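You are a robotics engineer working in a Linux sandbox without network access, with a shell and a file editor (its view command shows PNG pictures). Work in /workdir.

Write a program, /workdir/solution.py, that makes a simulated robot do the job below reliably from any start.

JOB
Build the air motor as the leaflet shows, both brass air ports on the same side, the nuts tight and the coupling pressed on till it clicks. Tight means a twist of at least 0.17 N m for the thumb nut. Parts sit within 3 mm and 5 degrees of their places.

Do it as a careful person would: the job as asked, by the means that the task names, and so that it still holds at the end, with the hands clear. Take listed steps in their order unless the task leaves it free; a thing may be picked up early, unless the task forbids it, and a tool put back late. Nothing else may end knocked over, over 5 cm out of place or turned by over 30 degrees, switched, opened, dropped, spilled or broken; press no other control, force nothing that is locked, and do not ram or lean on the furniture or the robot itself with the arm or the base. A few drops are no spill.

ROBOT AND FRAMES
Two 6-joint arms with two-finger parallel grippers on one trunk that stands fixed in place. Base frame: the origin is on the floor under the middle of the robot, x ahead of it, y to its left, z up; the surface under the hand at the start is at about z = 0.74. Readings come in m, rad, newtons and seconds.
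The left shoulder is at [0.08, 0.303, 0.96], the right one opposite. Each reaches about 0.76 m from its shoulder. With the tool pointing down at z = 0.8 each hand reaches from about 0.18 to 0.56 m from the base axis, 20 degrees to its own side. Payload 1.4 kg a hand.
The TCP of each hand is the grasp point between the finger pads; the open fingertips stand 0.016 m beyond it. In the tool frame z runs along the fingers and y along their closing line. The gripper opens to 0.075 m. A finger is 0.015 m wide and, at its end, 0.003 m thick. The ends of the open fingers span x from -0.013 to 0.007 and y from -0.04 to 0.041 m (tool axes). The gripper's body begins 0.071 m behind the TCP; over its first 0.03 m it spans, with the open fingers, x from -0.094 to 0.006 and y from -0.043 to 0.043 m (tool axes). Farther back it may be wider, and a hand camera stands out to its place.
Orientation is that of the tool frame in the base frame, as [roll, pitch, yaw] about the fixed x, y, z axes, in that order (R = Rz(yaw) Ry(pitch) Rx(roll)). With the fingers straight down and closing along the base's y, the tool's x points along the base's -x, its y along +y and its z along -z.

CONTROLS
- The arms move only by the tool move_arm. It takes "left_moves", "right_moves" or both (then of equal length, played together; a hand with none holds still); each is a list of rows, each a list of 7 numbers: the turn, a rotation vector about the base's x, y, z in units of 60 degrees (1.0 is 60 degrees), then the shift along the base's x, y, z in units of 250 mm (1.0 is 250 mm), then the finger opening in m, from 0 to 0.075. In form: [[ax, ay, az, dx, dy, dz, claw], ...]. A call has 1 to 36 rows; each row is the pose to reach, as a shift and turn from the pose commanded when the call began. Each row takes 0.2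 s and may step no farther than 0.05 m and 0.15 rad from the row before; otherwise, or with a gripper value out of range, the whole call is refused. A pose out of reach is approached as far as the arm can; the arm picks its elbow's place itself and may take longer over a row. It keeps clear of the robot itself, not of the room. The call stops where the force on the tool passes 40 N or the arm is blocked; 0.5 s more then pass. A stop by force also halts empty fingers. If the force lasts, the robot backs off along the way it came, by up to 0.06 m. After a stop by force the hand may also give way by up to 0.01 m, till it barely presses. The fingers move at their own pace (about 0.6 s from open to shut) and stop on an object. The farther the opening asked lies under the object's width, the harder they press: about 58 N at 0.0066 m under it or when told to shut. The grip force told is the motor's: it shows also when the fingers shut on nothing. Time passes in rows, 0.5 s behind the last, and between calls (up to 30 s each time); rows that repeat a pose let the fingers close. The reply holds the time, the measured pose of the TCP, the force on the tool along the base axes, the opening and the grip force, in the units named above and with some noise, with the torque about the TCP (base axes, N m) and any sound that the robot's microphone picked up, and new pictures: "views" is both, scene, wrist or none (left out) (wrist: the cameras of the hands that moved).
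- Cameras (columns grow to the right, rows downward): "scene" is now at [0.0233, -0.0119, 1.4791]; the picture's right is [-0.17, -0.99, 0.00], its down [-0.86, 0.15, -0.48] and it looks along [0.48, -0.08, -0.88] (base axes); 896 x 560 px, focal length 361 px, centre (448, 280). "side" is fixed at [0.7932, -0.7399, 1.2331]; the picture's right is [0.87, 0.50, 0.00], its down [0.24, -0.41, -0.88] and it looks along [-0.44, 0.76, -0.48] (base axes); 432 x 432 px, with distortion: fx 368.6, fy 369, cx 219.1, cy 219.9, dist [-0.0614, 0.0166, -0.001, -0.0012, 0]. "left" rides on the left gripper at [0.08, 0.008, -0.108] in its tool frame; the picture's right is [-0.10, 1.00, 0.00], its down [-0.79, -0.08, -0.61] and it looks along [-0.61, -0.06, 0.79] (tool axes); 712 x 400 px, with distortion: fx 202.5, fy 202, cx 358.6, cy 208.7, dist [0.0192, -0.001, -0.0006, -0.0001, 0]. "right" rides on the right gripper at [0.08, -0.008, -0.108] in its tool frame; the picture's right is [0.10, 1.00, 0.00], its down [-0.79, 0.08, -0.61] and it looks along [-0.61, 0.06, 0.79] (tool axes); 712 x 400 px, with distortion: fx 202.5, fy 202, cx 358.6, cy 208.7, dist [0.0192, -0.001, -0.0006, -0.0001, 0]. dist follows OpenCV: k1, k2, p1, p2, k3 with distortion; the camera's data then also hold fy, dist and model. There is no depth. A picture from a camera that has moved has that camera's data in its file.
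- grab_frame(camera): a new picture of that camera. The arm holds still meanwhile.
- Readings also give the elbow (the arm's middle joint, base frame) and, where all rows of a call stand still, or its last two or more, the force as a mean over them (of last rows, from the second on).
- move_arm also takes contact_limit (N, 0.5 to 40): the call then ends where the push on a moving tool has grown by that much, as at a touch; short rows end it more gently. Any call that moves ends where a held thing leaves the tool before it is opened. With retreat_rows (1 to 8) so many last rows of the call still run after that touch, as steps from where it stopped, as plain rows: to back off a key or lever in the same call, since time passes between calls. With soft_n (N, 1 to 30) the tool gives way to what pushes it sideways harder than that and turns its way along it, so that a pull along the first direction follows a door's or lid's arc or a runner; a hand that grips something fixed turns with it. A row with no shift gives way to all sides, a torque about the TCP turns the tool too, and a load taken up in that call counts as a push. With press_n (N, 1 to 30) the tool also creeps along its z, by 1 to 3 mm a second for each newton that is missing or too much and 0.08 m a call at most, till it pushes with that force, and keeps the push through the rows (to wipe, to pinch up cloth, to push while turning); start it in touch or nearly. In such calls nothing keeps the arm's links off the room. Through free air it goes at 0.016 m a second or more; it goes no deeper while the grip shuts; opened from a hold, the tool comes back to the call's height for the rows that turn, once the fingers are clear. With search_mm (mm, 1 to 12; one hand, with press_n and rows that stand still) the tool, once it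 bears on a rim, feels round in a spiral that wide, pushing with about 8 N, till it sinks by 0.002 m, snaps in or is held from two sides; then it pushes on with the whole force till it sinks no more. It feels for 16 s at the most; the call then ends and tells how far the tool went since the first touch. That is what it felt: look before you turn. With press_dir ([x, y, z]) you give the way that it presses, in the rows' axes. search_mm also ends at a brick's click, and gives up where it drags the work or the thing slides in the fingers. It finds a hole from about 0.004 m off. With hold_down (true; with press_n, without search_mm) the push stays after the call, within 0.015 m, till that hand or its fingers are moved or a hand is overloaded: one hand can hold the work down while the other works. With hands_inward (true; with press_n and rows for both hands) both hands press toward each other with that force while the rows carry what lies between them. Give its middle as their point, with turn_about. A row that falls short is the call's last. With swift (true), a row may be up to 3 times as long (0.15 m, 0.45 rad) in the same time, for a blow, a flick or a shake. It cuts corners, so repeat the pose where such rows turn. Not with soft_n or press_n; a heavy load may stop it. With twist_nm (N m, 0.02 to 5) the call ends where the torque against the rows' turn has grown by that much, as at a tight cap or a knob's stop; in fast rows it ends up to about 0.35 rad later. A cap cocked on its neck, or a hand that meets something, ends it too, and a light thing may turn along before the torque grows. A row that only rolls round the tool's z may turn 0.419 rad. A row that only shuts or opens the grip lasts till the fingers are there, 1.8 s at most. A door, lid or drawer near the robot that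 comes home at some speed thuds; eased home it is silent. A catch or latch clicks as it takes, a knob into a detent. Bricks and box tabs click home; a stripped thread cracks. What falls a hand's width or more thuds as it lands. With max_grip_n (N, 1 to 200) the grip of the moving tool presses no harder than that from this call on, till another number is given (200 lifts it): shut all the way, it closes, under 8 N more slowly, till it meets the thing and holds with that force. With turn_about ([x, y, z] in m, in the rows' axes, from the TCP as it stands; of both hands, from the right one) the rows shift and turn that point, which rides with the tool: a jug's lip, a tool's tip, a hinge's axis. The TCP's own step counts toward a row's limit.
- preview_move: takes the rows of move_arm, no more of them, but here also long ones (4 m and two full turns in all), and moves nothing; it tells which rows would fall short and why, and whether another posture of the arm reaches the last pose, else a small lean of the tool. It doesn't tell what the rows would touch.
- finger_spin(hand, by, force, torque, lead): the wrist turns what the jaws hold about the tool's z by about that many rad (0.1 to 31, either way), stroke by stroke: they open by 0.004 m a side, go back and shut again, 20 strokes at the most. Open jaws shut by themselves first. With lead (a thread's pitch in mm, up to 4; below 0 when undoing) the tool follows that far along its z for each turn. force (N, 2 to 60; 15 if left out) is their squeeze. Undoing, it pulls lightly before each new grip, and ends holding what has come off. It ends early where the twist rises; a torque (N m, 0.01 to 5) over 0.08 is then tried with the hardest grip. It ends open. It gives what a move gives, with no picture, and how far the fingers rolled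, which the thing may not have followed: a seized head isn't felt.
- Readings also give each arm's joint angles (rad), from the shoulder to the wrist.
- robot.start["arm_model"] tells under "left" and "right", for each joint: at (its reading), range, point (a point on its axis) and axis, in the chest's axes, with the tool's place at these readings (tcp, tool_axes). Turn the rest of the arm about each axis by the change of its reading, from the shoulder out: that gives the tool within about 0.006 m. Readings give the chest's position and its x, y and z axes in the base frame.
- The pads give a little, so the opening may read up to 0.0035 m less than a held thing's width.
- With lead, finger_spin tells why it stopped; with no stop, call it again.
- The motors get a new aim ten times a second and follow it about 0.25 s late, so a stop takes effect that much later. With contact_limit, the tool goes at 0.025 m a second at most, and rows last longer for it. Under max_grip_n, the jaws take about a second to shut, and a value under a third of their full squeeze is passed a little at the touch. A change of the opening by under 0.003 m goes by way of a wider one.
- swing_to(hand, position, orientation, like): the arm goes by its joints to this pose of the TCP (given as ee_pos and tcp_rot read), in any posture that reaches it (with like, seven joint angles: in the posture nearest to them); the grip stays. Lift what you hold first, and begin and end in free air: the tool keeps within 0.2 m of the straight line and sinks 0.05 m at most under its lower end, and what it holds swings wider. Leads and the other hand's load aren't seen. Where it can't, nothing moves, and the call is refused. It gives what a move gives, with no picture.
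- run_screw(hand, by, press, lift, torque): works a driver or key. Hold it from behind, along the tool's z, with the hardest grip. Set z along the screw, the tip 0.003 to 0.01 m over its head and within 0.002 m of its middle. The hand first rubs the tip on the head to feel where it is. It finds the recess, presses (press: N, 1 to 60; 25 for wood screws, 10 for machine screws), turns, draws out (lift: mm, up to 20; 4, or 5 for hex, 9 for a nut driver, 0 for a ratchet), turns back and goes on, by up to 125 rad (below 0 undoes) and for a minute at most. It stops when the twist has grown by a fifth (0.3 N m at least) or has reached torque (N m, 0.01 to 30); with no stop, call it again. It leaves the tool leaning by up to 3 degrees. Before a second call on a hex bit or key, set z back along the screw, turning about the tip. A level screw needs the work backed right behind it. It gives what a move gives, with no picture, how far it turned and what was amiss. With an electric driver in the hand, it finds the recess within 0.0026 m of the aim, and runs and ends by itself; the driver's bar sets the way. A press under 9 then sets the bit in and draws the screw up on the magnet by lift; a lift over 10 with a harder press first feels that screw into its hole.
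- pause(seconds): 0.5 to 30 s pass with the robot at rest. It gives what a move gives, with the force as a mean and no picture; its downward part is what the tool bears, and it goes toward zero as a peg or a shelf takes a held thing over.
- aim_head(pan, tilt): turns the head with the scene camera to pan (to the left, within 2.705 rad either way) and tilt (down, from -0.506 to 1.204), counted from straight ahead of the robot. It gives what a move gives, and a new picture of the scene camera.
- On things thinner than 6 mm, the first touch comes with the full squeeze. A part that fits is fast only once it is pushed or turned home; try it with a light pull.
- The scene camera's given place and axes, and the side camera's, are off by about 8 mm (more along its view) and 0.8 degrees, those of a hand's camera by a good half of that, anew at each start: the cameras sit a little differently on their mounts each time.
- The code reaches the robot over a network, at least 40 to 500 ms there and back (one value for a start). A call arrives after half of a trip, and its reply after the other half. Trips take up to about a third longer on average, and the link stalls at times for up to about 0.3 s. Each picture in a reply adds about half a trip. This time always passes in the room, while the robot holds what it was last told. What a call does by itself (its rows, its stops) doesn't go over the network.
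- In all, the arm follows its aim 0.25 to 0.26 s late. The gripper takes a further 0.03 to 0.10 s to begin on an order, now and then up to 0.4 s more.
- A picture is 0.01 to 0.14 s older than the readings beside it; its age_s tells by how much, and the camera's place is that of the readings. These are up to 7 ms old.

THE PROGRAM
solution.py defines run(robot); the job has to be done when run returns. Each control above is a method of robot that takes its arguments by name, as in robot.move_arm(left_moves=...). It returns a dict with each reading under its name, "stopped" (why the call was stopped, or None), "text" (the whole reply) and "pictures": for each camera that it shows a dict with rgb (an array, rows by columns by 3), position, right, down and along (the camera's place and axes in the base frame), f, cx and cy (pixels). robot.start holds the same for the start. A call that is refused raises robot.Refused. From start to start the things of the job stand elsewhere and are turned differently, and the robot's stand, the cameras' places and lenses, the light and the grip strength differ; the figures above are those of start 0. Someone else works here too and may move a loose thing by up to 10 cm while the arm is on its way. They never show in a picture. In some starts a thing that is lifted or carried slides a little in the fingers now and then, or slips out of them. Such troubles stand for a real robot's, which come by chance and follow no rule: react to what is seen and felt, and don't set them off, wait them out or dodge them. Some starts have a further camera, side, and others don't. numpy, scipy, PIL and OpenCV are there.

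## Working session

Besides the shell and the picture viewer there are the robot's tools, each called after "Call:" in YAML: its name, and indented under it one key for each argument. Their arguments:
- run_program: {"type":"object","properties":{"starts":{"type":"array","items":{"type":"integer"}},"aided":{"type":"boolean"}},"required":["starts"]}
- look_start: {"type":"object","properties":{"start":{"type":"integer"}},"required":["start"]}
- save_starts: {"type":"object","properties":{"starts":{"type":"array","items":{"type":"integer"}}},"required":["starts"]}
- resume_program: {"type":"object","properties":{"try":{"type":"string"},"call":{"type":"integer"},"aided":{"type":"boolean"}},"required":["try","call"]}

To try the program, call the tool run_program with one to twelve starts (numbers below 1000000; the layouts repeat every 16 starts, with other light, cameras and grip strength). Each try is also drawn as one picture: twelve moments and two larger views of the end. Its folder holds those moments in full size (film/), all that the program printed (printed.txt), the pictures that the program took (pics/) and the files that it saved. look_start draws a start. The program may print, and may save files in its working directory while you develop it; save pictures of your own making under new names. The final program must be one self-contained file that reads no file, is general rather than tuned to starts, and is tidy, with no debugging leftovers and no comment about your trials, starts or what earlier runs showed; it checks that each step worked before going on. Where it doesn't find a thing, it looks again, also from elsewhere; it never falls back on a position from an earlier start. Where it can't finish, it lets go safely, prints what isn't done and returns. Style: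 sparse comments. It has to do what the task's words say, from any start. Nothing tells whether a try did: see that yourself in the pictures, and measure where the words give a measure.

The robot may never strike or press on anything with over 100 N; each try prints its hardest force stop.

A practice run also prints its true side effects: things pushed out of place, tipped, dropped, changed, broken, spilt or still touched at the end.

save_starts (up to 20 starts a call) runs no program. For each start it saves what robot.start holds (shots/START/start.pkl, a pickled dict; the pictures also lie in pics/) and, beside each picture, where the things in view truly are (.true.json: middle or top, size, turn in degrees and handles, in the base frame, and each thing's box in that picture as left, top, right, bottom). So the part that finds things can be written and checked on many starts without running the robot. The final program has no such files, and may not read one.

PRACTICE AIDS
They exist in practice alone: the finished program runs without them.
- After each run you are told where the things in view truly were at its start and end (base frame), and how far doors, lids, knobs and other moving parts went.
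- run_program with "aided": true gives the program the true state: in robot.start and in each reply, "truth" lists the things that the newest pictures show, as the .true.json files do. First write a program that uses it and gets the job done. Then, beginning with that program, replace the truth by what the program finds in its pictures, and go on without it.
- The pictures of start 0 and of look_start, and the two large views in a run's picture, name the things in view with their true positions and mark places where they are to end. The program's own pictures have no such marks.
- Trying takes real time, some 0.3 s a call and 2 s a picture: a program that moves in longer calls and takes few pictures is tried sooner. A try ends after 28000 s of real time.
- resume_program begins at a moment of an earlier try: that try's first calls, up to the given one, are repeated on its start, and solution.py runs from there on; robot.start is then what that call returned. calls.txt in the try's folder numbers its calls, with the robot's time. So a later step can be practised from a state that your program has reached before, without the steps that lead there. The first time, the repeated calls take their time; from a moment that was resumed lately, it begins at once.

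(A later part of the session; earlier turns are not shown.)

```bash
cd /workdir; for s in 2 4; do echo == $s; grep -nE "LOOSEN|TIGHTEN|ramp" runs/032_start$s/dev.log | cut -c1-110 | head -36 | awk 'NR%2==1'; grep -ciE "crack" runs/032_start$s/dev.log; tail -30 runs/032_start$s/printed.txt | cut -c1-200 | tail -3; done; cat src/j_job.py
```

```text
== 2
187: 307  575.1 LOOSEN
191: 313  583.5   ramp cmd 1.0 got 0.79 lag 0.18 tq -0.04 holder tq -0.07 [1.1, -1.5, 0.1]
193: 315  586.6   ramp cmd 2.0 got 1.25 lag 0.72 tq -0.11 holder tq -0.06 [1.9, -1.2, -0.8]
195: 317  589.8   ramp cmd 3.0 got 2.10 lag 0.87 tq -0.14 holder tq 0.00 [1.3, -1.2, 1.0]
197: 319  592.9   ramp cmd 4.0 got 2.57 lag 1.40 tq -0.18 holder tq 0.02 [0.3, 0.4, -0.3]
199: 321  596.0   ramp cmd 5.0 got 3.31 lag 1.66 tq -0.24 holder tq 0.08 [0.7, 0.2, -0.4]
201: 323  599.2   ramp cmd 6.0 got 4.27 lag 1.69 tq -0.29 holder tq 0.10 [2.4, -0.6, 0.1]
203: 325  602.3   ramp cmd 7.0 got 4.90 lag 2.05 tq -0.29 holder tq 0.12 [1.2, 0.3, 0.9]
205: 327  605.5   ramp cmd 8.0 got 5.59 lag 2.36 tq -0.36 holder tq 0.15 [-0.4, 0.5, 0.4]
207: 329  608.6   ramp cmd 9.0 got 6.28 lag 2.68 tq -0.47 holder tq 0.21 [1.8, -1.2, 0.0]
209: 331  611.8   ramp cmd 10.0 got 6.79 lag 3.16 tq -0.46 holder tq 0.22 [1.6, -0.4, 0.1]
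211: 333  614.9   ramp cmd 11.0 got 7.75 lag 3.19 tq -0.52 holder tq 0.27 [0.7, 0.5, -0.4]
213: 335  618.0   ramp cmd 12.0 got 8.44 lag 3.50 tq -0.53 holder tq 0.33 [0.8, -0.6, 0.7]
215: 337  621.2   ramp cmd 13.0 got 9.35 lag 3.58 tq -0.54 holder tq 0.29 [1.3, 0.0, 0.6]
217: 339  624.3   ramp cmd 14.0 got 10.33 lag 3.61 tq -0.54 holder tq 0.40 [-1.6, 2.0, 0.4]
219: 341  627.4   ramp cmd 15.0 got 13.96 lag 0.99 tq -0.07 holder tq 0.17 [-0.1, 0.7, 0.7]
221: 343  630.5   ramp cmd 16.0 got 15.10 lag 0.85 tq -0.10 holder tq 0.13 [0.2, -0.4, -0.2]
225: 350  638.1   ramp cmd -0.7 got -0.06 lag -0.67 tq 0.06 holder tq 0.04 [0.4, -0.4, 0.2]
0
DONE
== 4
210: 323  669.0 LOOSEN
214: 329  678.2   ramp cmd 1.0 got 0.40 lag 0.59 tq -0.24 holder tq 0.12 [-2.7, -1.5, -0.4]
216: 331  681.5   ramp cmd 2.0 got 0.69 lag 1.31 tq -0.28 holder tq 0.17 [-2.4, -0.1, 0.2]
218: 333  684.9   ramp cmd 3.0 got 1.20 lag 1.79 tq -0.45 holder tq 0.27 [-2.1, -0.3, -0.9]
220: 335  688.2   ramp cmd 4.0 got 1.49 lag 2.51 tq -0.47 holder tq 0.32 [-2.1, -1.8, 0.4]
222: 337  691.6   ramp cmd 5.0 got 1.89 lag 3.11 tq -0.59 holder tq 0.40 [-1.6, -1.1, -0.1]
224: 339  695.0   ramp cmd 6.0 got 2.69 lag 3.30 tq -0.61 holder tq 0.46 [-2.6, -0.8, -0.6]
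226: 341  698.3   ramp cmd 7.0 got 3.32 lag 3.67 tq -0.62 holder tq 0.47 [-2.1, -0.5, -0.2]
228: 343  701.6   ramp cmd 8.0 got 4.30 lag 3.70 tq -0.62 holder tq 0.47 [-1.8, -1.5, -0.6]
230: 345  705.0   ramp cmd 9.0 got 5.62 lag 3.38 tq -0.59 holder tq 0.44 [-2.2, -1.0, 0.1]
232: 347  708.3   ramp cmd 10.0 got 7.28 lag 2.72 tq -0.51 holder tq 0.38 [0.3, 1.6, 1.3]
234: 349  711.7   ramp cmd 11.0 got 7.80 lag 3.20 tq -0.52 holder tq 0.36 [0.2, 0.4, 0.3]
236: 351  715.0   ramp cmd 12.0 got 9.11 lag 2.88 tq -0.50 holder tq 0.38 [-1.0, -0.5, -0.1]
238: 353  718.3   ramp cmd 13.0 got 10.32 lag 2.68 tq -0.45 holder tq 0.33 [0.7, 0.3, 0.3]
240: 355  721.7   ramp cmd 14.0 got 11.58 lag 2.42 tq -0.38 holder tq 0.32 [-1.9, -0.3, 0.0]
242: 357  725.0   ramp cmd 15.0 got 12.89 lag 2.10 tq -0.35 holder tq 0.30 [-1.8, -0.9, 0.2]
244: 359  728.4   ramp cmd 16.0 got 14.10 lag 1.90 tq -0.35 holder tq 0.28 [2.0, 0.5, 1.0]
248: 366  737.7   ramp cmd -0.7 got 0.00 lag -0.70 tq -0.01 holder tq 0.10 [-0.1, -0.9, 0.6]
0
DONE
# ---------------------------------------------------------------- the job

class Seat:
    """Where a part belongs on another, and heights over that: where it first meets something, and the way down."""

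    def __init__(self, on, place, entry, stages, play, tilts=(-15, 30), turn=0.0, headings=AROUND):
        self.on, self.rel, self.play = on, pose(rz(turn), np.array(place) * MM), play
        self.entry, self.stages, self.tilts, self.headings = entry * MM, np.array(stages) * MM, tilts, headings

    def pose(self):
        return self.on.pose() @ self.rel

    def targets(self, thing):
        turns = np.arange(0, 2 * np.pi - 0.01, thing.shape.period or 2 * np.pi)
        return [self.pose() @ pose(rz(a), UP * self.stages[-1]) for a in turns]


PITCH, LEAD_IN, TIGHT = 1 * MM, 6 * MM, 0.3
ROLL_STIFFNESS = 6.0
TRIES = 5


class Job(Hands):
    # ------------------------------------------------------------ lowering a part into its seat

    def over(self, plan, seat, height, offset=(0, 0), turn=0.0):
        """The tool's pose that holds the part at a height over its seat."""
        return seat.pose() @ plan.turn @ pose(rz(turn), [*offset, height]) @ inv(plan.thing.rel)

    @staticmethod
    def height(thing, seat):
        return (inv(seat.pose()) @ thing.pose())[2, 3]

    def see_both(self, arm):
        marks = self.landmarks(arm.held)
        if not set(self.see_held(arm, *marks, watch=self.base)) & set(marks):
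            raise Trouble("the motor is not where it was")

    def carry_to(self, thing, seat):
        plan = self.fetch(thing, lambda: seat.targets(thing), seat.entry - seat.stages[-1] + 0.02, seat.tilts, seat.headings)
        plan.turn = pose(rz(heading(inv(seat.pose()) @ plan.target)))
        arm, T = plan.arm, self.over(plan, seat, seat.entry + 0.02)
        arm.travel([T, *arm.raised(T, self.motor_top() + 0.012)][-1])
        self.see_both(arm)
        return plan

    def line_up(self, plan, seat):
        """Brings the part to rest just over the opening."""
        arm = plan.arm

        def goal(height):
            return self.over(plan, seat, seat.entry + height)

        for _ in range(3):
            arm.line(goal(0.016))
            arm.trim = -STICK * UP
            arm.sink(goal(0.009), 0.8)
            arm.sink(goal(0.005), 0.6)
            self.see_both(arm)
            if norm(arm.miss(goal(0.005))) < 0.003:
                break
        arm.sink(goal(0.003), 0.5)
        note("  lined up", mm(arm.sink(goal(0.0015), 0.5)), state(arm))

    def wiggle(self, plan, seat, height, radius, push):
        """Pushes the part toward a height while circling and twisting it, which frees it from a chamfer."""
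        arm, turn = plan.arm, (1.5 if plan.thing.shape.period else 6) * DEG
        angles = np.arange(19) * np.pi / 3
        radii = radius * np.minimum(angles / (2 * np.pi), 1) * np.minimum((angles[-1] - angles) / 3, 1)
        poses = [self.over(plan, seat, height, r * rz(a)[:2, 0], turn * np.sin(a * 2 / 3)) for a, r in zip(angles, radii)]
        arm.follow([shifted(T, arm.trim * [1, 1, 0]) for T in poses], push=push)

    def lower(self, plan, seat, height, radii=(0.002, 0.004), slack=0.002):
        """Lets the part down to a height. Says whether it got there."""
        plan.arm.sink(self.over(plan, seat, height), step=0.003)
        note("  lower", plan.thing.name, mm(height), mm((inv(seat.pose() @ plan.turn) @ plan.thing.pose())[:3, 3]), state(plan.arm))
        for radius in radii:
            if self.height(plan.thing, seat) < height + slack:
                break
            self.wiggle(plan, seat, height, radius, 2)
            self.base.loosen(spread([0.7, 0.7, 0], [0, 0, 1]))
            note("  wiggle", mm(radius), mm((inv(seat.pose() @ plan.turn) @ plan.thing.pose())[:3, 3]), state(plan.arm))
        return self.height(plan.thing, seat) < height + slack

    def insert(self, thing, seat):
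        """Fetches a part and lowers it as far as it goes. Returns the plan, with the part still held."""
        plan = self.carry_to(thing, seat)
        for _ in range(3):
            self.line_up(plan, seat)
            if self.lower(plan, seat, seat.stages[0]):
                break
            thing.loosen(spread([0.4, 0, 0.4], [0, 1.5, 0]), plan.arm.pose())
        else:
            raise Trouble("the %s does not go in" % thing.name)
        for height in seat.stages[1:]:
            if not self.lower(plan, seat, height):
                raise Trouble("the %s sticks" % thing.name)
        return plan

    def leave(self, plan, seat, height=0.0):
        """Lets go of a part that is to end at a height over its seat."""
        self.release(plan.arm, plan.grip.narrow)
        self.lift(plan.arm, 0.03)
        plan.thing.reset(seat.on, seat.rel @ plan.turn @ pose(None, UP * height), seat.play)
        self.built.append(plan.thing)

    def inspect(self, arm, thing, seat):
        """The part's height over its seat, as the hand's camera sees it; infinite if it is not there."""
        self.base.loosen(spread([0.7, 0.7, 0], [0, 0, 0.7]))
        thing.loosen(spread([0.2, 0.2, 4], [1.5, 1.5, 0]))
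        found = arm.look(thing, *self.landmarks(thing), watch=self.base)
        note("INSPECT", thing.name, thing in found, show(inv(seat.pose()) @ thing.pose()))
        return self.height(thing, seat) if thing in found else np.inf

    def confirm(self, plan, seat, most, height=0.0):
        """Makes sure that a part that was left is down in its seat."""
        thing = plan.thing
        if self.inspect(plan.arm, thing, seat) > height + most:
            arm = self.peek(seat.pose()[:3, 3], 40 * DEG)
            if self.inspect(arm, thing, seat) > height + most:
                self.built.remove(thing)
                thing.attach(self.world)
                raise Trouble("the %s is not in its seat" % thing.name)
        thing.reset(seat.on, seat.rel @ plan.turn @ pose(None, UP * height), seat.play)

    def press(self, arm, T, opening, force):
        """Pushes down with the fingertips, which end at the tool pose T."""
        arm.line(shifted(T, UP * 0.022), opening)
        arm.trim = -STICK * UP
        arm.sink(shifted(T, UP * 0.014), 0.8)
        arm.sink(T, step=0.004)
        note("  press", mm(arm.sink(T, push=force, step=0.008)), state(arm))
        arm.relax()
        self.lift(arm, 0.03)

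    # ------------------------------------------------------------ the steps

    def loose(self, kind):
        return min((t for t in self.scene.all(kind) if t not in self.built), key=lambda t: norm(t.pose()[:2, 3] - [0.3, 0]))

    def choose_site(self):
        """The motor is built where both hands reach it, its ports facing away, so that each can work at one stud."""
        self.base = self.scene.all("base")[0]

        def cost(spot):
            return 8 * norm(spot[:2] - [0.34, 0]) + sum(1 + 9 * ("rack" in t.name) for t in self.in_the_way(spot))

        self.site = pose(rz(np.pi / 2), min(np.array(block((0.32, 0.34, 0.36), np.linspace(-0.04, 0.04, 5), [TABLE])), key=cost))

    def in_the_way(self, spot):
        return [t for t in self.scene.things if not t.rides_on(self.base)
                and norm(apply(t.pose(), t.shape.skin)[:, :2] - spot[:2]).min() < 0.05 + 0.5 * t.shape.height]

    def place_base(self):
        d = twist(self.site, self.base.pose())
        if norm(d[:3]) > 0.03 or norm(d[3:]) > 20 * DEG:
            for thing in self.in_the_way(self.site[:3, 3]):
                if "rack" not in thing.name:
                    plan = self.aside(thing)
                    self.pick(plan)
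                    self.set_down(plan)
            self.set_down(self.fetch(self.base, lambda: [self.site], 0.025))
            if self.face_port(self.base):
                raise Trouble("the port of the base is on the other side")
        self.built = self.built or [self.base]

    def fit_part(self, kind, seat):
        plan = self.insert(self.loose(kind), seat)
        arm = plan.arm
        note("  home", mm(arm.sink(self.over(plan, seat, 0), push=arm.load + 3)), state(arm))
        self.leave(plan, seat)
        self.confirm(plan, seat, 0.003)

    def fit_cylinder(self):
        self.fit_part("cylinder", Seat(self.base, [0, 0, 16], 66, (60, 48, 36, 24, 12, 4, 0), spread([0.4, 0.4, 0.1], [0.1, 0.1, 0.7])))

    def fit_rotor(self):
        self.fit_part("rotor", Seat(self.base, [0, 0, 7.3], 39.5, (33, 22, 11, 4, 0), spread([0.4, 0.4, 0.2], [0.3, 0.3, 2])))

    def fit_plate(self):
        self.fit_part("plate", Seat(self.base, [0, 0, 56], 28.5, (25, 20, 12, 4, 0), spread([0.5, 0.5, 0.1], [0.1, 0.1, 0.9])))

    def fit_bearing(self, upper):
        if upper:
            seat = Seat(self.base, [0, 0, 62], 22.5, (17, 9.5), spread([0.5, 0.5, 0.1], 0.2), (-15, 45))
        else:
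            seat = Seat(self.base, [0, 0, 8], 8, (4,), spread([0.15, 0.15, 0.1], 0.2), (-15, 38), headings=(0, np.pi))
        plan = self.insert(self.loose("bearing"), seat)
        self.leave(plan, seat)
        arm = plan.arm
        self.press(arm, pose(tool_axes(heading(arm.pose()) + np.pi), seat.pose()[:3, 3] + UP * 0.024), 0.016, 6)
        arm.fingers(0.04)
        self.confirm(plan, seat, 0.0035)

    def turn_rotor(self, slot):
        """Turns the rotor by its shaft till a slot faces the wide side of the bore."""
        rotor = self.scene.all("rotor")[0]
        by = wrap(np.pi / 2 - heading(rotor.rel) - slot * np.pi / 2)
        if abs(by) < 8 * DEG:
            return
        plan = plan_carry(self.scene, self.arms, rotor, [rotor.pose() @ pose(rz(by))], 0.02, (0, 0), [SHAFT], sweep=by)
        if not plan:
            raise Trouble("no hand can turn the rotor")
        arm = plan.arm
        note("TURN", by / DEG, arm.side)
        self.come_to(plan)
        self.close_on(arm, rotor, SHAFT)
        hold, start = inv(rotor.pose()) @ arm.pose(), arm.pose()
        arm.follow([rotor.pose() @ pose(rz(a)) @ hold for a in np.linspace(0, by, 2 + int(abs(by) / 0.13))[1:]])
        rotor.turn(rz(by + wrap(heading(arm.pose()) - heading(start) - by)))
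        arm.relax()
        arm.fingers(SHAFT.wide)
        rotor.loosen(spread([0.2, 0.2, 0.1], [0.3, 0.3, 3]))
        self.base.loosen(spread([0.5, 0.5, 0], [0, 0, 0.7]))
        self.lift(arm)
        arm.look(rotor, *self.landmarks(rotor))
        note("  rotor", show(rotor.rel))

    def fit_vane(self, number):
        rotor = self.scene.all("rotor")[0]
        if not any(t.name == "vane" for t in self.built):
            self.first_slot = round((np.pi / 2 - heading(rotor.rel)) / (np.pi / 2))
        slot = self.first_slot - number
        self.turn_rotor(slot)
        a = slot * np.pi / 2
        seat = Seat(rotor, [14.4 * np.cos(a), 14.4 * np.sin(a), 8.7], 39.5, (33.5, 26, 16),
                    spread([1.2, 0.2, 0.3], [0.5, 1.5, 2]), (30, 60), a)
        plan = self.insert(self.loose("vane"), seat)
        self.leave(plan, seat)
        if self.inspect(plan.arm, plan.thing, seat) > 0.005:
            self.press(plan.arm, pose(plan.arm.pose()[:3, :3], seat.pose()[:3, 3] + UP * 0.042 - 0.016 * plan.arm.pose()[:3, 2]), 0.001, 3)
            self.confirm(plan, seat, 0.005)
        plan.thing.reset(rotor, seat.rel, seat.play)

    def nut_seat(self, stud):
        return Seat(self.base, [stud, 0, 70], 12, (7,), spread([0.15, 0.15, 0.3], 0.1), (-15, 45))

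    def start_nut(self, stud):
        seat = self.nut_seat(stud)
        plan = self.insert(self.loose("nut"), seat)
        plan.arm.sink(self.over(plan, seat, LEAD_IN), push=2)
        self.leave(plan, seat, LEAD_IN)
        self.confirm(plan, seat, 0.003, LEAD_IN)

    def nut_on(self, stud):
        nut = next(t for t in self.built if t.name == "nut" and t.rel[0, 3] * stud > 0)
        return nut, self.left if nut.pose()[1, 3] > self.base.pose()[1, 3] else self.right

    @staticmethod
    def on_nut(nut, yaw):
        return pose(None, nut.pose()[:3, 3]) @ NUT.tool(yaw, 0)

    def roll(self, arm, nut, to, lead=0.0, **options):
        """Turns the hand round the nut's axis to a heading. Returns the reply and how far it went clockwise."""
        out = np.arctan2(*arm.outward(nut.pose())[1::-1])

        def now():
            return out + wrap(heading(arm.pose()) + np.pi - out)

        start = now()
        steps = np.linspace(start, to, 2 + int(abs(to - start) / 0.135))[1:]
        reply = arm.follow([shifted(self.on_nut(nut, a), UP * lead * (a - start) / (2 * np.pi)) for a in steps], **options)
        return reply, start - now()

    def grip_nut(self, arm, nut, yaw):
        self.roll(arm, nut, yaw)
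        self.base.loosen(spread([0.7, 0.7, 0], [0, 0, 2]))
        if nut not in arm.look(nut, *self.landmarks(nut), watch=self.base):
            raise Trouble("the nut is not to be seen")
        arm.line(self.on_nut(nut, yaw))
        self.close_on(arm, nut, NUT)

    @staticmethod
    def free_nut(arm):
        arm.relax()
        arm.fingers(NUT.wide)

    def stroke(self, arm, nut, first, last, twist_nm):
        """One turn of the nut by the fingers. Says whether the twist rose."""
        self.grip_nut(arm, nut, first)
        reply, turned = self.roll(arm, nut, last, PITCH, push=5, twist_nm=twist_nm)
        nut.rel = shifted(nut.rel, -UP * PITCH * turned / (2 * np.pi))
        nut.loosen(spread([0, 0, 0.1], 0))
        note("  stroke", round(turned / DEG), "height", mm(nut.rel[2, 3] - 0.07), state(arm))
        self.free_nut(arm)
        return bool(reply["stopped"])

    def reach_nut(self, arm, nut, yaw, alone):
        self.come_to(Plan(0, arm, nut, NUT, inv(nut.pose()) @ self.on_nut(nut, yaw), None), alone)

    def run_nut_down(self, stud):
        """Spins a nut till it is about a turn from the plate."""
        nut, arm = self.nut_on(stud)
        out = np.arctan2(*arm.outward(nut.pose())[1::-1])

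        def span():
            ends = []
            for sign in (1, -1):
                ways = out + sign * np.arange(0, 125, 5) * DEG
                ends.append(ways[max(0, np.argmin([arm.reach(self.on_nut(nut, a)) > 0.09 for a in ways] + [0]) - 1)])
            return ends

        self.reach_nut(arm, nut, out, True)
        for _ in range(30):
            first, last = span()
            spare = (nut.rel[2, 3] - 0.07 - 0.6 * MM) / PITCH * 2 * np.pi
            if spare < 0.6 or self.stroke(arm, nut, first, max(last, first - spare), 0.2):
                return self.clear_hands()
        raise Trouble("the nut does not run down")

    def hold_motor(self, arm):
        plan = plan_carry(self.scene, [arm], self.base, [self.base.pose()], 0.025, (59, 61), [FLANKS])
        if not plan:
            raise Trouble("no hand can hold the motor")
        note("HOLD", show(self.base.pose() @ plan.hold))
        self.come_to(plan)
        self.close_on(arm, self.base, FLANKS)
        arm.relax()
        self.base.loosen(spread([1.5, 1.5, 0], [0, 0, 2]))
        arm.look(*self.landmarks(self.base), watch=self.base)

    def tighten(self, stud):
        """One hand holds the motor by its flanks while the other turns the nut home."""
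        nut, arm = self.nut_on(stud)
        self.hold_motor(arm.other)
        middle = wrap(heading(arm.other.pose()) + np.pi / 2, np.pi) + np.sign(SHOULDER[arm.side][1]) * 33 * DEG
        first, last = middle + 29 * DEG, middle - 29 * DEG
        self.reach_nut(arm, nut, first, False)
        for _ in range(30):
            if self.stroke(arm, nut, first, last, 0.2) and self.pull_tight(arm, nut, first, last):
                break
        else:
            raise Trouble("the nut does not get tight")
        seated = self.inspect(arm, nut, self.nut_seat(stud)) < 0.0025
        self.clear_hands()
        if not seated:
            raise Trouble("the nut jams above the plate")

    def pull_tight(self, arm, nut, first, last):
        """Winds up the soft wrist by the angle that the wanted twist takes, till the nut follows no more."""
        self.grip_nut(arm, nut, first)
        twists, angle = [], TIGHT / ROLL_STIFFNESS + 0.7 * DEG
        while len(twists) < 24 and wrap(heading(arm.pose()) + np.pi - last) > 0:
            before = heading(arm.pose())
            reply = arm.follow([self.on_nut(nut, before + np.pi - angle)], hold=6)
            twists.append(reply[arm.side + "_torque"][2])
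            moved = wrap(before - heading(arm.pose()))
            note("  tight", "%.2f %.2f" % (moved / DEG, twists[-1]), "lag %.2f" % (rotvec(arm.command[:3, :3] @ arm.tool.reading[:3, :3].T)[2] / DEG))
            if len(twists) > 2 and (np.mean(twists[-3:]) > 0.9 * TIGHT or np.mean(twists[-3:]) < 0.4 * TIGHT):
                break
        self.free_nut(arm)
        return np.mean(twists[-3:]) > 0.8 * TIGHT

    def fit_coupling(self):
        seat = Seat(self.base, [0, 0, 72], 12.5, (8.5,), spread([0.5, 0.5, 0.3], 0.5), (0, 10))
        plan = self.insert(self.loose("coupling"), seat)
        arm, snapped = plan.arm, False
        for push in np.arange(4, 29, 3):
            arm.sink(self.over(plan, seat, max(0, self.height(plan.thing, seat) - 0.002)), push=push, step=0.01)
            note("  push", push, mm(self.height(plan.thing, seat)), state(arm))
            if snapped:
                break
            snapped = "snap" in arm.reply["text"] or "click" in arm.reply["text"]
        here = arm.pose()
        for push in (0.6 * push, 0.3 * push, 0):
            arm.follow([here], push=push, hold=0)
        if not snapped:
            raise Trouble("the coupling did not click")
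        self.leave(plan, seat)
        self.confirm(plan, seat, 0.004)

    def steps(self):
        yield "placing the base", self.place_base
        yield "the lower bearing", lambda: self.fit_bearing(False)
        yield "the cylinder", self.fit_cylinder
        yield "the rotor", self.fit_rotor
        for number in range(4):
            yield "vane %d" % (number + 1), lambda n=number: self.fit_vane(n)
        for slot in (4, 5):
            yield "turning the vanes in", lambda s=slot: self.turn_rotor(self.first_slot - s)
        yield "the end plate", self.fit_plate
        yield "the upper bearing", lambda: self.fit_bearing(True)
        for name, step in (("starting", self.start_nut), ("running down", self.run_nut_down), ("tightening", self.tighten)):
            for number, stud in enumerate(STUDS):
                yield "%s nut %d" % (name, number + 1), lambda f=step, s=stud: f(s)
        yield "the coupling", self.fit_coupling

    def attempt(self, step):
        for number in range(TRIES):
            try:
                if number:
                    self.clear_hands()
                    self.take_stock()
                self.place_base()
                return step()
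            except Trouble as trouble:
                note("TROUBLE", trouble)
                if number == TRIES - 1:
                    raise
```

```bash
cd /workdir; cat src/f_arm.py src/g_grasp.py
```

```text
# ---------------------------------------------------------------- moving the arms

STIFFNESS = np.array([80, 80, 80, 40, 10, 10])
STICK = 2.4 * MM


class Trouble(Exception):
    """A step has failed in a way that the caller may be able to mend."""


def camera_mount(side):
    s = 1 if side == "left" else -1
    return rigid(pose(np.array([[-0.0975 * s, -0.7866, -0.6097], [0.9952, -0.077 * s, -0.0597 * s], [0, -0.6126, 0.7904]]),
                      [0.08, 0.008 * s, -0.1066]))


class Arm:
    """One arm. Poses given to it are true poses of the tool."""

    def __init__(self, robot, scene, side):
        self.robot, self.scene, self.side = robot, scene, side
        self.tool = ToolFrame(scene.filter, side, robot.start)
        self.camera = Frame(scene.filter, self.tool, camera_mount(side), spread(4, 0.4))
        self.command, self.opening, self.held, self.other = self.tool.reading, 0.075, None, None
        self.reply, self.load, self.trim, self.grip_gap = robot.start, 0.0, np.zeros(3), 0.0
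        self.home = pose(tool_axes(0), [0.24, np.sign(SHOULDER[side][1]) * 0.44, 0.95])
        scene.tools.append(self.tool)

    def pose(self):
        return self.tool.pose()

    def reach(self, *poses):
        return min(self.tool.joints_for(T)[1] for T in poses)

    def outward(self, T):
        return unit((T[:3, 3] - SHOULDER[self.side]) * [1, 1, 0])

    def take(self, reply):
        self.reply = reply
        for tool in self.scene.tools:
            tool.read(reply)
        return reply

    def play(self, commands, opening=None, **options):
        self.opening = self.opening if opening is None else opening
        for i in range(0, len(commands), 36):
            part = commands[i:i + 36]
            rows = [[*(rotvec(T[:3, :3] @ self.command[:3, :3].T) / (60 * DEG)).tolist(),
                     *((T[:3, 3] - self.command[:3, 3]) / 0.25).tolist(), float(self.opening)] for T in part]
            reply = self.take(self.robot.move_arm(**{self.side + "_moves": rows}, **options))
            self.command = self.tool.reading if reply["stopped"] else part[-1]
            if self.held and self.tool.shape.gap < 0.45 * self.grip_gap:
                raise Trouble("the %s slipped out of the fingers" % self.let_go().name)
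            if reply["stopped"] and "twist_nm" not in options:
                raise Trouble("the %s arm was stopped: %s" % (self.side, reply["stopped"]))
            if reply["stopped"]:
                break
        return reply

    def let_go(self):
        thing, self.held, self.load = self.held, None, 0.0
        thing.attach(self.scene.world)
        return thing

    def aim(self, T, push=0.0):
        """The joint command that holds the hand at T under its load while it pushes down."""
        q, room = self.tool.joints_for(T)
        if room < -0.01:
            raise Trouble("a pose is out of reach")
        force = (self.load - push) * T[2, :3]
        point = apply(self.held.rel, self.held.shape.middle) if self.held else np.array([0, 0, 0.016])
        return q + jacobian(self.side, q).T @ np.r_[force, np.cross(point, force)] / STIFFNESS

    def follow(self, poses, opening=None, step=0.04, hold=2, push=0.0, **options):
        """Goes through the poses, from each to the next by its joints."""
        commands, q = [self.command], joints(self.side, self.command)
        for T in poses:
            goal = np.clip(self.aim(T, push), Q_MIN - [0, 0, 0.06, 0, 0, 0], Q_MAX)
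            q = goal if q is None else q
            d = twist(commands[-1], forward(self.side, goal))
            n = max(1, int(np.ceil(max(norm(d[:3]) / step, norm(d[3:]) / 0.14))))
            while True:
                part = [forward(self.side, q + (goal - q) * (i + 1) / n) for i in range(n)]
                steps = np.array([twist(a, b) for a, b in zip([commands[-1], *part], part)])
                if norm(steps[:, :3]).max() < 0.048 and norm(steps[:, 3:]).max() < 0.147 or n > 80:
                    break
                n += 1
            commands, q = commands + part, goal
        return self.play(commands[1:] + commands[-1:] * hold, opening, **options)

    def line(self, T, opening=None, step=0.02, **options):
        start = self.pose()
        n = max(1, int(np.ceil(norm(T[:3, 3] - start[:3, 3]) / step)))
        return self.follow([blend(start, T, (i + 1) / n) for i in range(n)], opening, **options)

    def miss(self, T):
        return T[:3, 3] - self.pose()[:3, 3]

    def sink(self, T, gain=0.0, **options):
        """A step down to T. The joints stick, so the command leads by the trim, which is learnt in free air."""
        self.line(shifted(T, self.trim), **options)
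        self.trim = np.clip(self.trim + gain * self.miss(T), -0.012, 0.012)
        return self.miss(T)

    def resync(self, T):
        """Having come to T in free air, takes any large miss as an error in the remembered command."""
        error = forward(self.side, self.tool.joints_for(T)[0]) @ inv(self.tool.reading)
        if norm(self.miss(T)) > 0.007 or norm(rotvec(error[:3, :3])) > 1.5 * DEG:
            self.command = inv(error) @ self.command
            return True
        return False

    def relax(self):
        """Takes the lead out of the command, so that the hand stays where it is when it is shaken."""
        self.follow([self.pose()], hold=1)

    def fingers(self, opening, **options):
        return self.play([self.command], opening, **options)

    def view(self):
        return View(self.robot.grab_frame(camera=self.side)["pictures"][self.side], self.camera)

    def look(self, *wanted, watch=None, **options):
        """Takes a picture and fits it. The held part may have slid, and the watched one may have been moved."""
        view = self.last = self.view()
        if self.held:
            T = self.pose()
            slide = self.held.variance(spread([0, 0, 4], 0), pose(None, T[:3, 3]))
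            self.slid = self.scene.has_moved(view, self.held, slide + self.held.variance(spread([0.5, 0, 0.5], [0, 6, 0]), T))
        if watch:
            self.scene.has_moved(view, watch, watch.variance(spread([6, 6, 0], [0, 0, 8]), pose(None, watch.pose()[:3, 3])))
        return self.scene.fit(view, wanted, **options)

    def surface(self, T=None):
        """Points on the hand, the forearm and the upper arm."""
        T = self.pose() if T is None else T
        t = np.linspace(0, 1, 7)[:, None, None, None]
        hand = [(p[:, None] * t + p * (1 - t)).reshape(-1, 3) for p in Gripper.pieces(self.tool.shape.gap)]
        hand = np.unique(np.round(np.vstack(hand) / 0.008), axis=0) * 0.008
        points = chain(self.side, self.tool.joints_for(T)[0])[1]
        bones = np.vstack([np.linspace(points[i], points[i + 1], 9) for i in (1, 2, 3)])
        ball = 0.04 * unit(np.array(block(*[(-1, 0, 1)] * 3), float))
        return np.vstack([apply(T, hand), (bones[:, None] + ball).reshape(-1, 3)])

    def clearance(self, T, gap, points):
        low = min(apply(T, p)[:, 2].min() for p in Gripper.pieces(gap)[::-1]) - TABLE
        return min(low, Gripper.distance(apply(inv(T), points), gap))

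    def outline(self, T):
        """Corners of the hand and its load."""
        P = np.vstack(Gripper.pieces(self.opening))
        return apply(T, np.vstack([P, apply(self.held.rel, self.held.shape.corners)]) if self.held else P)

    def raised(self, T, level):
        """Poses that take the hand and its load from T up above a level, drawing in where the reach ends."""
        path, inward = [], -self.outward(T)
        need = level - self.outline(T)[:, 2].min()
        for _ in range(int(np.ceil(need / 0.03))):
            T = shifted(T, UP * need / np.ceil(need / 0.03))
            for _ in range(12):
                if self.reach(T) > 0.015:
                    break
                T = shifted(T, inward * 0.004)
            path.append(T)
        return path

    def route_room(self, poses, gap):
        """The least room that the hand and its load have along a route, not counting its tight ends."""
        qs = [self.tool.joints_for(T) for T in poses]
        if min(room for _, room in qs[1:]) < 0:
            return -1.0
        points = np.vstack([self.scene.cloud(self.pose()[:3, 3], 2, self.held), self.other.surface()])
        load = self.held and ConvexHull(apply(self.held.rel, self.held.shape.corners)).equations
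        least = 0.03
        for (a, _), (b, _) in zip(qs, qs[1:]):
            for t in np.linspace(0, 1, int(np.abs(b - a).max() / 0.04) + 2)[1:]:
                T = self.tool.true_pose(a + t * (b - a))
                near = points[np.abs(points - T[:3, 3]).max(1) < 0.28]
                room = self.clearance(T, gap, near)
                if self.held:
                    P = apply(inv(T), near[norm(near - T[:3, 3]) < 0.11])
                    room = min(room, self.outline(T)[:, 2].min() - TABLE, *(P @ load[:, :3].T + load[:, 3]).max(1))
                ends = min(norm(T[:3, 3] - E[:3, 3]) for E in (poses[0], poses[-1]))
                least = min(least, room + max(0, 0.014 - 0.25 * ends))
        return least

    def route(self, T, opening=None):
        """Poses that lead to T through free air, or None."""
        start, best = self.pose(), (0.003, None)
        gap = max(self.tool.shape.gap, self.opening if opening is None else opening)
        routes = [(None, []), (0.835, []), (0.855, []), (0.88, []), (0.86, [self.home])]
        for level, via in routes[int(norm(T[:2, 3] - start[:2, 3]) > 0.04):]:
            poses = [*self.raised(start, level), *via, *self.raised(T, level)[::-1], T] if level else [T]
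            best = max(best, (self.route_room([start, *poses], gap), poses), key=lambda b: b[0])
            if best[0] > 0.012:
                break
        return best[1]

    def travel(self, T, opening=None, route=None):
        route = route or self.route(T, opening)
        if not route:
            raise Trouble("no free way for the %s arm" % self.side)
        self.follow(route, opening, hold=4)
        self.trim = -STICK * UP
        if self.resync(T):
            self.follow([T])
        if norm(self.miss(T)) > 0.025:
            raise Trouble("the %s hand did not get to its place" % self.side)

    def park(self):
        if norm(self.pose()[:3, 3] - self.home[:3, 3]) > 0.02:
            self.travel(self.home)
# ---------------------------------------------------------------- choosing a grip

class Grip:
    """Where a part is gripped: how low the fingertips reach on it, its width there, and from which headings."""

    def __init__(self, tip, width, turns=None, back=0.0, room=22):
        self.tip, self.width, self.back = tip * MM, width * MM, back * MM
        self.turns = None if turns is None else np.array([t + k for t in turns for k in (0, 180)]) * DEG
        self.wide, self.narrow = min(0.075, self.width + room * MM), self.width + 0.008

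    def tool(self, turn, tilt):
        """The tool's pose in the part's frame."""
        R = tool_axes(turn, tilt)
        pad = np.array([4 * MM * np.clip(tilt / (30 * DEG), -1, 1), 0, 0.016])
        return pose(R, rz(turn) @ [-self.back, 0, self.tip] - R @ pad)


GRIPS = {"base": [Grip(5, 54, (-33, 33)), Grip(8, 54, (-33, 33))], "cylinder": [Grip(16, 54, (-33, 33))],
         "plate": [Grip(2.5, 54, (-30, 0, 30)), Grip(6, 54, (-30, 0, 30))], "rotor": [Grip(55, 10, range(0, 180, 15))],
         "bearing": [Grip(4.5, 26)], "vane": [Grip(28, 3, (0,), 1.5), Grip(31, 3, (0,), 3)], "nut": [Grip(16, 24)],
         "coupling": [Grip(10, 22), Grip(17, 22, back=2), Grip(25.5, 15, back=2)]}
SHAFT, FLANKS, NUT = Grip(63, 10, range(0, 180, 15)), Grip(44, 55.5, (-8, 0, 8), -1), Grip(18, 24, room=11)
WEIGHTS = {"base": 4.0, "cylinder": 1.7, "plate": 2.5, "rotor": 2.5, "bearing": 0.2, "vane": 0.0, "nut": 0.4, "coupling": 0.3}
TILTS = np.array([0, 10, 20, 30, 38, 45, 50, 55, 60, -15]) * DEG
AROUND = np.arange(-180, 180, 15) * DEG


def strain(arm, T, gap, points, rise, least=0.0025):
    """The cost of coming down to T from rise above it; infinite where that cannot be done."""
    room = arm.reach(T)
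    if room < 0.03:
        return np.inf
    room = min(room, arm.reach(shifted(T, UP * rise)))
    if room < 0.03 or arm.reach(shifted(T, 0.01 * arm.outward(T))) < 0:
        return np.inf
    floor = min(apply(T, p)[:, 2].min() for p in Gripper.BODY) - TABLE - 0.006
    P = apply(inv(T), points)
    free = min(floor, *(Gripper.distance(P - h * T[2, :3], gap) for h in (0, 0.012, 0.03)))
    if free < least:
        return np.inf
    return 0.04 / room + 0.003 / (free - least + 0.001) + 0.1 * abs(arm.tool.joints_for(T)[0][5])


class Plan:
    """Which arm takes which thing, the tool's pose on the thing, and the thing's pose at the end."""

    def __init__(self, cost, arm, thing, grip, hold, target):
        self.cost, self.arm, self.thing, self.grip, self.hold, self.target = cost, arm, thing, grip, hold, target


def plan_carry(scene, arms, thing, targets, rise, tilts=(-15, 60), grips=None, headings=AROUND, sweep=0.0, here=None):
    """The best way to take a thing and bring it down to one of the targets, or None."""
    here, best = thing.pose() if here is None else here, None
    points = [scene.cloud(T[:3, 3], 0.3, thing) for T in (here, targets[0])]
    skin = np.vstack([apply(inv(thing.pose()) @ t.pose(), t.shape.skin) for t in scene.things if t.rides_on(thing)])
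    for grip in grips or GRIPS[thing.name]:
        own = skin[skin[:, 2] > grip.tip + 0.03]
        for tilt in TILTS[(TILTS >= tilts[0] * DEG) & (TILTS <= tilts[1] * DEG)]:
            base = 1.5 * tilt ** 2 + 0.3 * (tilt < 0)
            for arm in arms if not best or best.cost > base + 0.4 else ():
                ends = None
                for turn in AROUND if grip.turns is None else grip.turns:
                    hold = grip.tool(turn, tilt)
                    cost = base + strain(arm, here @ hold, grip.wide, points[0], 0.025)
                    if cost == np.inf or Gripper.distance(apply(inv(hold), own), grip.wide, False) < 0.001:
                        continue
                    if grip.turns is not None:
                        ends = [(strain(arm, T @ hold, grip.narrow, points[1], rise, -0.001), T @ hold) for T in targets]
                    elif ends is None:
                        ends = [T @ grip.tool(a, tilt) for T in targets for a in headings]
                        ends = [(strain(arm, T, grip.narrow, points[1], rise, -0.001), T) for T in ends]
                    more, end = min(ends, key=lambda e: e[0])
                    if sweep and more < np.inf:
                        more += max(strain(arm, here @ pose(rz(a)) @ hold, grip.width, points[0], rise)
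                                    for a in np.linspace(0, sweep, 6)[1:-1])
                    if cost + more < (best.cost if best else np.inf):
                        best = Plan(cost + more, arm, thing, grip, hold, end @ inv(hold))
        if best:
            break
    return best
```

```bash
cd /workdir; cat src/h_bench.py src/i_hands.py src/k_run.py
```

```text
# ---------------------------------------------------------------- knowing the bench

def note(*words):
    pass


class Bench:
    """Finds the things and keeps track of them."""

    def __init__(self, robot):
        self.robot, self.scene = robot, Scene()
        self.filter, self.world = self.scene.filter, self.scene.world
        self.left, self.right = self.arms = [Arm(robot, self.scene, side) for side in SHOULDER]
        self.left.other, self.right.other = self.right, self.left
        self.neck = Frame(self.filter, None, np.eye(4), np.zeros(6))
        self.head = Frame(self.filter, self.neck, np.eye(4), spread([6, 6, 10], 0.8))
        self.built, self.top = [], None
        for arm in self.arms:
            match = locate(View(robot.start["pictures"][arm.side], arm.camera), arm.tool, [],
                           self.scene.doubt(arm.camera, arm.tool))
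            if match and match.share > 0.4:
                self.filter.commit([term(self.filter, match.outline, match.rel, 1)])

    def overview(self, pan=0.0, tilt=1.0):
        for arm in self.arms:
            arm.park()
        picture = self.robot.aim_head(pan=pan, tilt=tilt)["pictures"]["scene"]
        self.neck.rel = told_pose(picture)
        return View(picture, self.head)

    def peek(self, point, turn=0.0):
        """Brings a free hand's camera near a point, from a heading turned by about that much. Returns the arm."""
        options = []
        for arm in self.arms:
            out = arm.outward(pose(None, point))
            for a, tilt, back in block(np.linspace(-92, 92, 9) * DEG, TILTS[:5], (0.0, 0.04, 0.08, 0.13, 0.2)):
                yaw = np.arctan2(out[1], out[0]) + a
                T = pose(tool_axes(yaw, tilt), [*(point[:2] - back * rz(yaw)[:2, 0]), 0.865])
                options.append((norm((T @ arm.camera.rel)[:3, 3] - point) + 0.03 * tilt + 0.15 * abs(a - turn), arm, T))
        for _, arm, T in sorted(options, key=lambda o: o[0]):
            if not arm.held and arm.reach(T) > 0.08 and arm.clearance(T, 0.06, self.scene.walls) > 0.025:
                if norm(arm.other.pose()[:2, 3] - T[:2, 3]) < 0.35:
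                    arm.other.park()
                route = arm.route(T, 0.06)
                if route:
                    arm.travel(T, 0.06, route)
                    return arm
        raise Trouble("no hand can look there")

    def settle(self, thing, level=TABLE):
        """Takes in that a thing stands upright on a level."""
        self.filter.constrain(self.world, thing, lambda T: [T[2, 3] - level, T[2, 0], T[2, 1]], [0.05 * MM, 1e-3, 1e-3])

    @staticmethod
    def first_doubt(kind):
        if kind == "bearing":
            return spread([20, 20, 8], [3, 3, 0])
        return spread([20, 20, 0.05], [0.05, 0.05, 9 * bool(SHAPES[kind].period)])

    def survey(self):
        """Finds every thing with the head, then looks at each from near."""
        scene = self.scene
        for pan, tilt in ((0, 1.0), (0.35, 0.9), (-0.35, 0.9), (0, 0.7), (0, 1.2)):
            view = self.overview(pan, tilt)
            if self.top is None:
                self.top, scene.walls = free_bench(view)
            known = len(scene.things)
            for kind, count in COUNTS.items():
                need = count - len(scene.all(kind))
                for match in detect(view, kind, scene.things, self.top, need + 2)[:need] if need else ():
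                    scene.add(kind, match.place, self.first_doubt(kind))
            scene.fit(view, scene.things[known:])
            if len(scene.things) == sum(COUNTS.values()):
                break
        else:
            raise Trouble("not found: " + ", ".join(k for k, n in COUNTS.items() if len(scene.all(k)) < n))
        for y in (-0.06, -0.02, 0.02, 0.06):
            vane = scene.add("vane", np.eye(4), np.zeros(6))
            vane.reset(scene.all("vane rack")[0], pose(None, [0, y, 0.006]), spread([0.8, 0.5, 0.2], [1.5, 1, 1]))
            vane.attach(self.world)
        for thing in sorted(scene.things[:-4], key=lambda t: (t.name != "cylinder", t.name == "bearing", t.pose()[1, 3])):
            self.study(thing)

    def study(self, thing):
        """Looks at a thing from near, and from other sides while there is doubt about it."""
        for turn in np.array([0, 70, -70, 35, -35]) * DEG:
            if not turn and thing.name in ("nut", "coupling", "rotor", "plate") and 0 < thing.nearest < 0.3:
                return
            arm = self.peek(apply(thing.pose(), thing.shape.middle), turn)
            view = arm.view()
            found = self.scene.fit(view, [] if thing.name == "bearing" else [thing], 5)
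            if thing.name == "bearing":
                found.update(self.study_bearing(view, thing))
            for other in found:
                distance = norm(view.camera.pose()[:3, 3] - other.pose()[:3, 3])
                other.nearest = min(other.nearest or 1, distance)
            if thing not in found:
                if not self.find_again(view, thing, 0.14) and turn:
                    break
            elif thing.name == "vane rack":
                return self.scene.fit(view, self.scene.all("vane"), 0)
            elif thing.name == "bearing rack":
                return self.choose(view, thing, [thing.pose(), thing.pose() @ pose(rz(np.pi))], spread([1, 1, 0], [0, 0, 1]))
            elif thing.name == "bearing":
                if turn:
                    return self.rest_bearing(thing)
            elif thing.name not in PORTS or abs(thing.port) > 25:
                return self.face_port(thing)
        if thing.name in PORTS and thing.nearest:
            return self.face_port(thing)
        raise Trouble("the %s is not to be seen" % thing.name)

    def face_port(self, thing):
        """Turns the model round if the port was seen on its other flank. Says whether it did."""
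        if thing.port >= 0:
            return False
        note("  FLIP", thing.name, thing.port)
        thing.turn(rz(np.pi))
        thing.loosen(spread([2, 2, 0], [0, 0, 3]))
        thing.port *= -1
        return True

    def choose(self, view, thing, places, sd):
        """Moves a thing to the one of several poses that the view bears out best."""
        others = self.scene.things + self.scene.tools
        match = locate(view, thing, others, self.scene.doubt(view.camera, thing) + thing.variance(sd), places)
        if match:
            thing.turn((inv(thing.pose()) @ view.camera.pose() @ match.outline.rel)[:3, :3])
            thing.loosen(sd)
        return self.scene.fit(view, [thing], 0)

    def study_bearing(self, view, bearing):
        """A bearing may sit on its peg, lie beside it or lean on it."""
        T = bearing.pose()
        return self.choose(view, bearing, [T, *(pose(R, T[:3, 3]) for R in LEANS)], spread(1.5, [7, 7, 0]))

    def rest_bearing(self, bearing):
        T, levels = bearing.pose(), TABLE + np.array([0, 0.016, 0.026])
        note("  bearing", show(T))
        if lean(T) < 12 * DEG and np.abs(levels - T[2, 3]).min() < 0.004:
            bearing.loosen(spread(0.5, [3, 3, 0]))
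            self.settle(bearing, levels[np.abs(levels - T[2, 3]).argmin()])

    def find_again(self, view, thing, reach):
        """Searches a view for a thing that has left its place."""
        others = [t for t in self.scene.things + self.scene.tools if t is not thing and not getattr(t, "parent", None) is thing]
        matches = detect(view, thing.name, others, self.top * (norm(GRID - thing.pose()[:2, 3]) < reach))
        if matches:
            note("  FOUND", thing.name, show(thing.pose()), "->", show(matches[0].place), "%.2f" % matches[0].score)
            thing.reset(self.world, matches[0].place, self.first_doubt(thing.name))
            thing.port = thing.nearest = 0.0
            self.scene.fit(view, [thing], 0)
        return bool(matches)

    def take_stock(self):
        """Checks with the head that the loose things are where they were, and follows those that are not."""
        view = self.overview()
        loose = [t for t in self.scene.things if t.parent in (None, self.world) and "rack" not in t.name]
        found = self.scene.fit(view, loose)
        for thing in loose:
            if thing not in found or found[thing].merit < 0.75:
                if self.find_again(view, thing, 0.2) or self.find_again(view, thing, 2):
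                    self.study(thing)
# ---------------------------------------------------------------- taking and leaving things

class Hands(Bench):
    def come_to(self, plan, alone=True):
        """Brings the open fingers round a thing."""
        arm, thing, grip, planned = plan.arm, plan.thing, plan.grip, plan.thing.pose()
        whole = self.built[0] if thing in self.built else thing
        if alone:
            arm.other.park()

        def goal(height=0.0):
            return shifted(thing.pose() @ plan.hold, UP * height)

        def check():
            found = arm.look(thing, *self.landmarks(thing), watch=whole)
            d = twist(planned, thing.pose())
            if not (thing in found or thing is whole and len(set(found) & set(self.landmarks(thing))) > 1) \
                    or norm(d[:3]) > 0.008 or norm(d[3:]) > 12 * DEG:
                raise Trouble("the %s is not where it was" % thing.name)

        top = apply(thing.pose(), thing.shape.corners)[:, 2].max()
        arm.travel(arm.raised(goal(), max(top + 0.02, arm.outline(goal())[:, 2].min() + 0.045))[-1], grip.wide)
        check()
        if self.face_port(thing):
            raise Trouble("the port of the %s is on the other side" % thing.name)
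        arm.follow([*arm.raised(goal(0.02), arm.outline(arm.pose())[:, 2].min() - 0.01)[::-1], goal(0.02)])
        arm.sink(goal(0.012), 0.8)
        check()
        arm.sink(goal(0.004), 0.7)
        note("  at grip", mm(arm.sink(goal())))
        arm.relax()
        check()

    def landmarks(self, thing):
        """The parts of the motor that can be seen, if the thing is on it or on its way there."""
        if thing not in self.built and not isinstance(thing.parent, ToolFrame):
            return []
        return [t for t in self.built if t is not thing and t.name not in ("vane", "bearing")]

    def close_on(self, arm, thing, grip):
        arm.grip_gap = gap = arm.fingers(0)[arm.side + "_finger_gap"]
        note("  closed", thing.name, gap)
        if not max(grip.width - 0.005, 0.0008) < gap < grip.width + 0.003:
            raise Trouble("the fingers missed the %s" % thing.name)

    def pick(self, plan):
        arm, thing, grip = plan.arm, plan.thing, plan.grip
        note("PICK", thing.name, arm.side, "%.2f" % plan.cost, show(thing.pose() @ plan.hold), show(plan.target @ plan.hold))
        self.come_to(plan)
        self.close_on(arm, thing, grip)
        arm.load = sum(WEIGHTS[t.name] for t in self.scene.things if t.rides_on(thing))
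        thing.attach(arm.tool)
        arm.held, arm.plan = thing, plan
        thing.loosen(spread([0.4, 2, 0.3], [2, 0.7, 2]), arm.pose())
        arm.tool.forget(0.7)
        point = [0, 0, grip.tip + 0.004]
        self.filter.constrain(arm.tool, thing, lambda T: [apply(T, point)[1], T[1, 2]], [0.2 * MM, 0.4 * DEG])
        if thing.name == "vane":
            self.filter.constrain(arm.tool, thing, lambda T: T[1, 0], 0.3 * DEG)
        self.lift(arm)
        self.see_held(arm)

    def see_held(self, arm, *marks, **options):
        found = arm.look(arm.held, *marks, **options)
        if arm.held not in found:
            raise Trouble("the %s sits askew in the fingers" % arm.held.name)
        return found

    def lift(self, arm, height=0.025):
        """Straight up, and clear of the motor if the load is on it."""
        level = arm.outline(arm.pose())[:, 2].min() + height
        if arm.held and self.built and arm.held is not self.built[0] \
                and norm(arm.held.pose()[:2, 3] - self.built[0].pose()[:2, 3]) < 0.05:
            level = max(level, self.motor_top() + 0.012)
        path = arm.raised(arm.pose(), level)
        arm.follow(path, step=0.015)
        if not arm.held:
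            arm.resync(path[-1])

    def motor_top(self):
        return max(apply(t.pose(), t.shape.corners)[:, 2].max() for t in self.built)

    def release(self, arm, opening):
        arm.load = 0.0
        arm.relax()
        arm.let_go()
        arm.fingers(opening)
        arm.tool.forget(0.7)

    def set_down(self, plan):
        arm, thing = plan.arm, plan.thing

        def goal(height):
            return shifted(plan.target, UP * height) @ inv(thing.rel)

        arm.travel(goal(0.025))
        self.see_held(arm)
        arm.line(goal(0.016))
        arm.sink(goal(0.008), 0.8)
        self.see_held(arm)
        arm.sink(goal(0.001))
        arm.sink(goal(-0.001), push=arm.load, step=0.005)
        note("  set down", mm(arm.miss(goal(0))), state(arm))
        self.release(arm, plan.grip.wide)
        thing.loosen(spread([1, 1, 3], [3, 3, 1.5]))
        self.settle(thing)
        self.lift(arm, 0.03)
        if thing not in arm.look(thing, watch=thing):
            raise Trouble("the %s did not stay where it was put" % thing.name)

    def free_spots(self, thing, side):
        """Places on the bench, away from the motor, that the hand on that side reaches from above; the best first."""
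        P = self.scene.cloud(np.array([0.3, 0, TABLE]), 0.7, thing)[::3, :2]
        spots = np.array(block(np.arange(0.28, 0.45, 0.02), side * np.arange(0.1, 0.45, 0.02), [TABLE]))
        spots = spots[self.top[tuple(np.round((spots[:, :2] - GRID[0, 0]) / CELL).astype(int).T)] > 0]
        room = np.array([min(norm(P - s[:2]).min(), norm(s[:2] - self.site[:2, 3]) - 0.06) for s in spots])
        score = np.minimum(room - thing.shape.radius, 0.07) - 0.15 * norm(spots[:, :2] - [0.36, 0.2 * side])
        return spots[np.argsort(-score)]

    def aside(self, thing, then=None):
        """A plan to put a thing on a free spot; if possible so that `then` finds a way on from there."""
        side, best = np.sign(thing.pose()[1, 3]) or 1, None
        turns = AROUND[::2] if thing.shape.period else [0]
        for spot in (*self.free_spots(thing, side)[:9:4], self.free_spots(thing, -side)[0]):
            targets = [pose(rz(a), spot) for a in turns]
            first = plan_carry(self.scene, self.arms, thing, targets, 0.025)
            best = best or first
            if first and (not then or then(first.target)):
                return first
            targets = [T for T in targets[:len(targets) * bool(first and thing.shape.period)] if then(T)]
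            plan = targets and plan_carry(self.scene, self.arms, thing, targets, 0.025)
            if plan:
                return plan
        if not best:
            raise Trouble("no hand can take the %s" % thing.name)
        return best

    def fetch(self, thing, targets, rise, tilts=(-15, 60), headings=AROUND):
        """Takes a thing so that it can be put on one of the targets, moving it nearer first if need be."""
        def way(here=None):
            return plan_carry(self.scene, self.arms, thing, targets(), rise, tilts, None, headings, here=here)

        for _ in range(3):
            plan = way()
            if plan:
                self.pick(plan)
                return plan
            if thing.name == "vane":
                break
            note("RELAY")
            plan = self.aside(thing, way)
            self.pick(plan)
            self.set_down(plan)
        raise Trouble("no hand can bring the %s to its place" % thing.name)

    def put_away(self, arm):
        """Leaves what a hand holds on a free spot."""
        thing, plan = arm.held, arm.plan
        self.lift(arm)
        for spot in self.free_spots(thing, np.sign(SHOULDER[arm.side][1]))[::4]:
            points = self.scene.cloud(spot, 0.3, thing)
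            cost, a = min((strain(arm, pose(rz(a), spot) @ inv(thing.rel), plan.grip.wide, points, 0.025, -0.001), a)
                          for a in AROUND)
            if cost < np.inf:
                plan.target = pose(rz(a), spot)
                return self.set_down(plan)
        raise Trouble("there is no place to leave the %s" % thing.name)

    def clear_hands(self):
        for arm in sorted(self.arms, key=lambda a: -a.pose()[2, 3]):
            if arm.held:
                self.put_away(arm)
            elif arm.outline(arm.pose())[:, 2].min() < 0.85:
                arm.relax()
                arm.fingers(max(arm.opening, min(0.075, arm.tool.shape.gap + 0.012)))
                self.lift(arm, 0.855 - arm.outline(arm.pose())[:, 2].min())
            arm.park()
def run(robot):
    job = Job(robot)
    steps, done = list(job.steps()), 0
    try:
        job.survey()
        job.choose_site()
        for _, step in steps:
            job.attempt(step)
            done += 1
    except (Trouble, robot.Refused) as trouble:
        print("Stopped: %s. Not done: %s." % (trouble, ", ".join(name for name, _ in steps[done:])))
    try:
        job.clear_hands()
    except (Trouble, robot.Refused) as trouble:
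        print("The hands are not clear: %s." % trouble)
    if done == len(steps):
        print("The air motor is built.")
```

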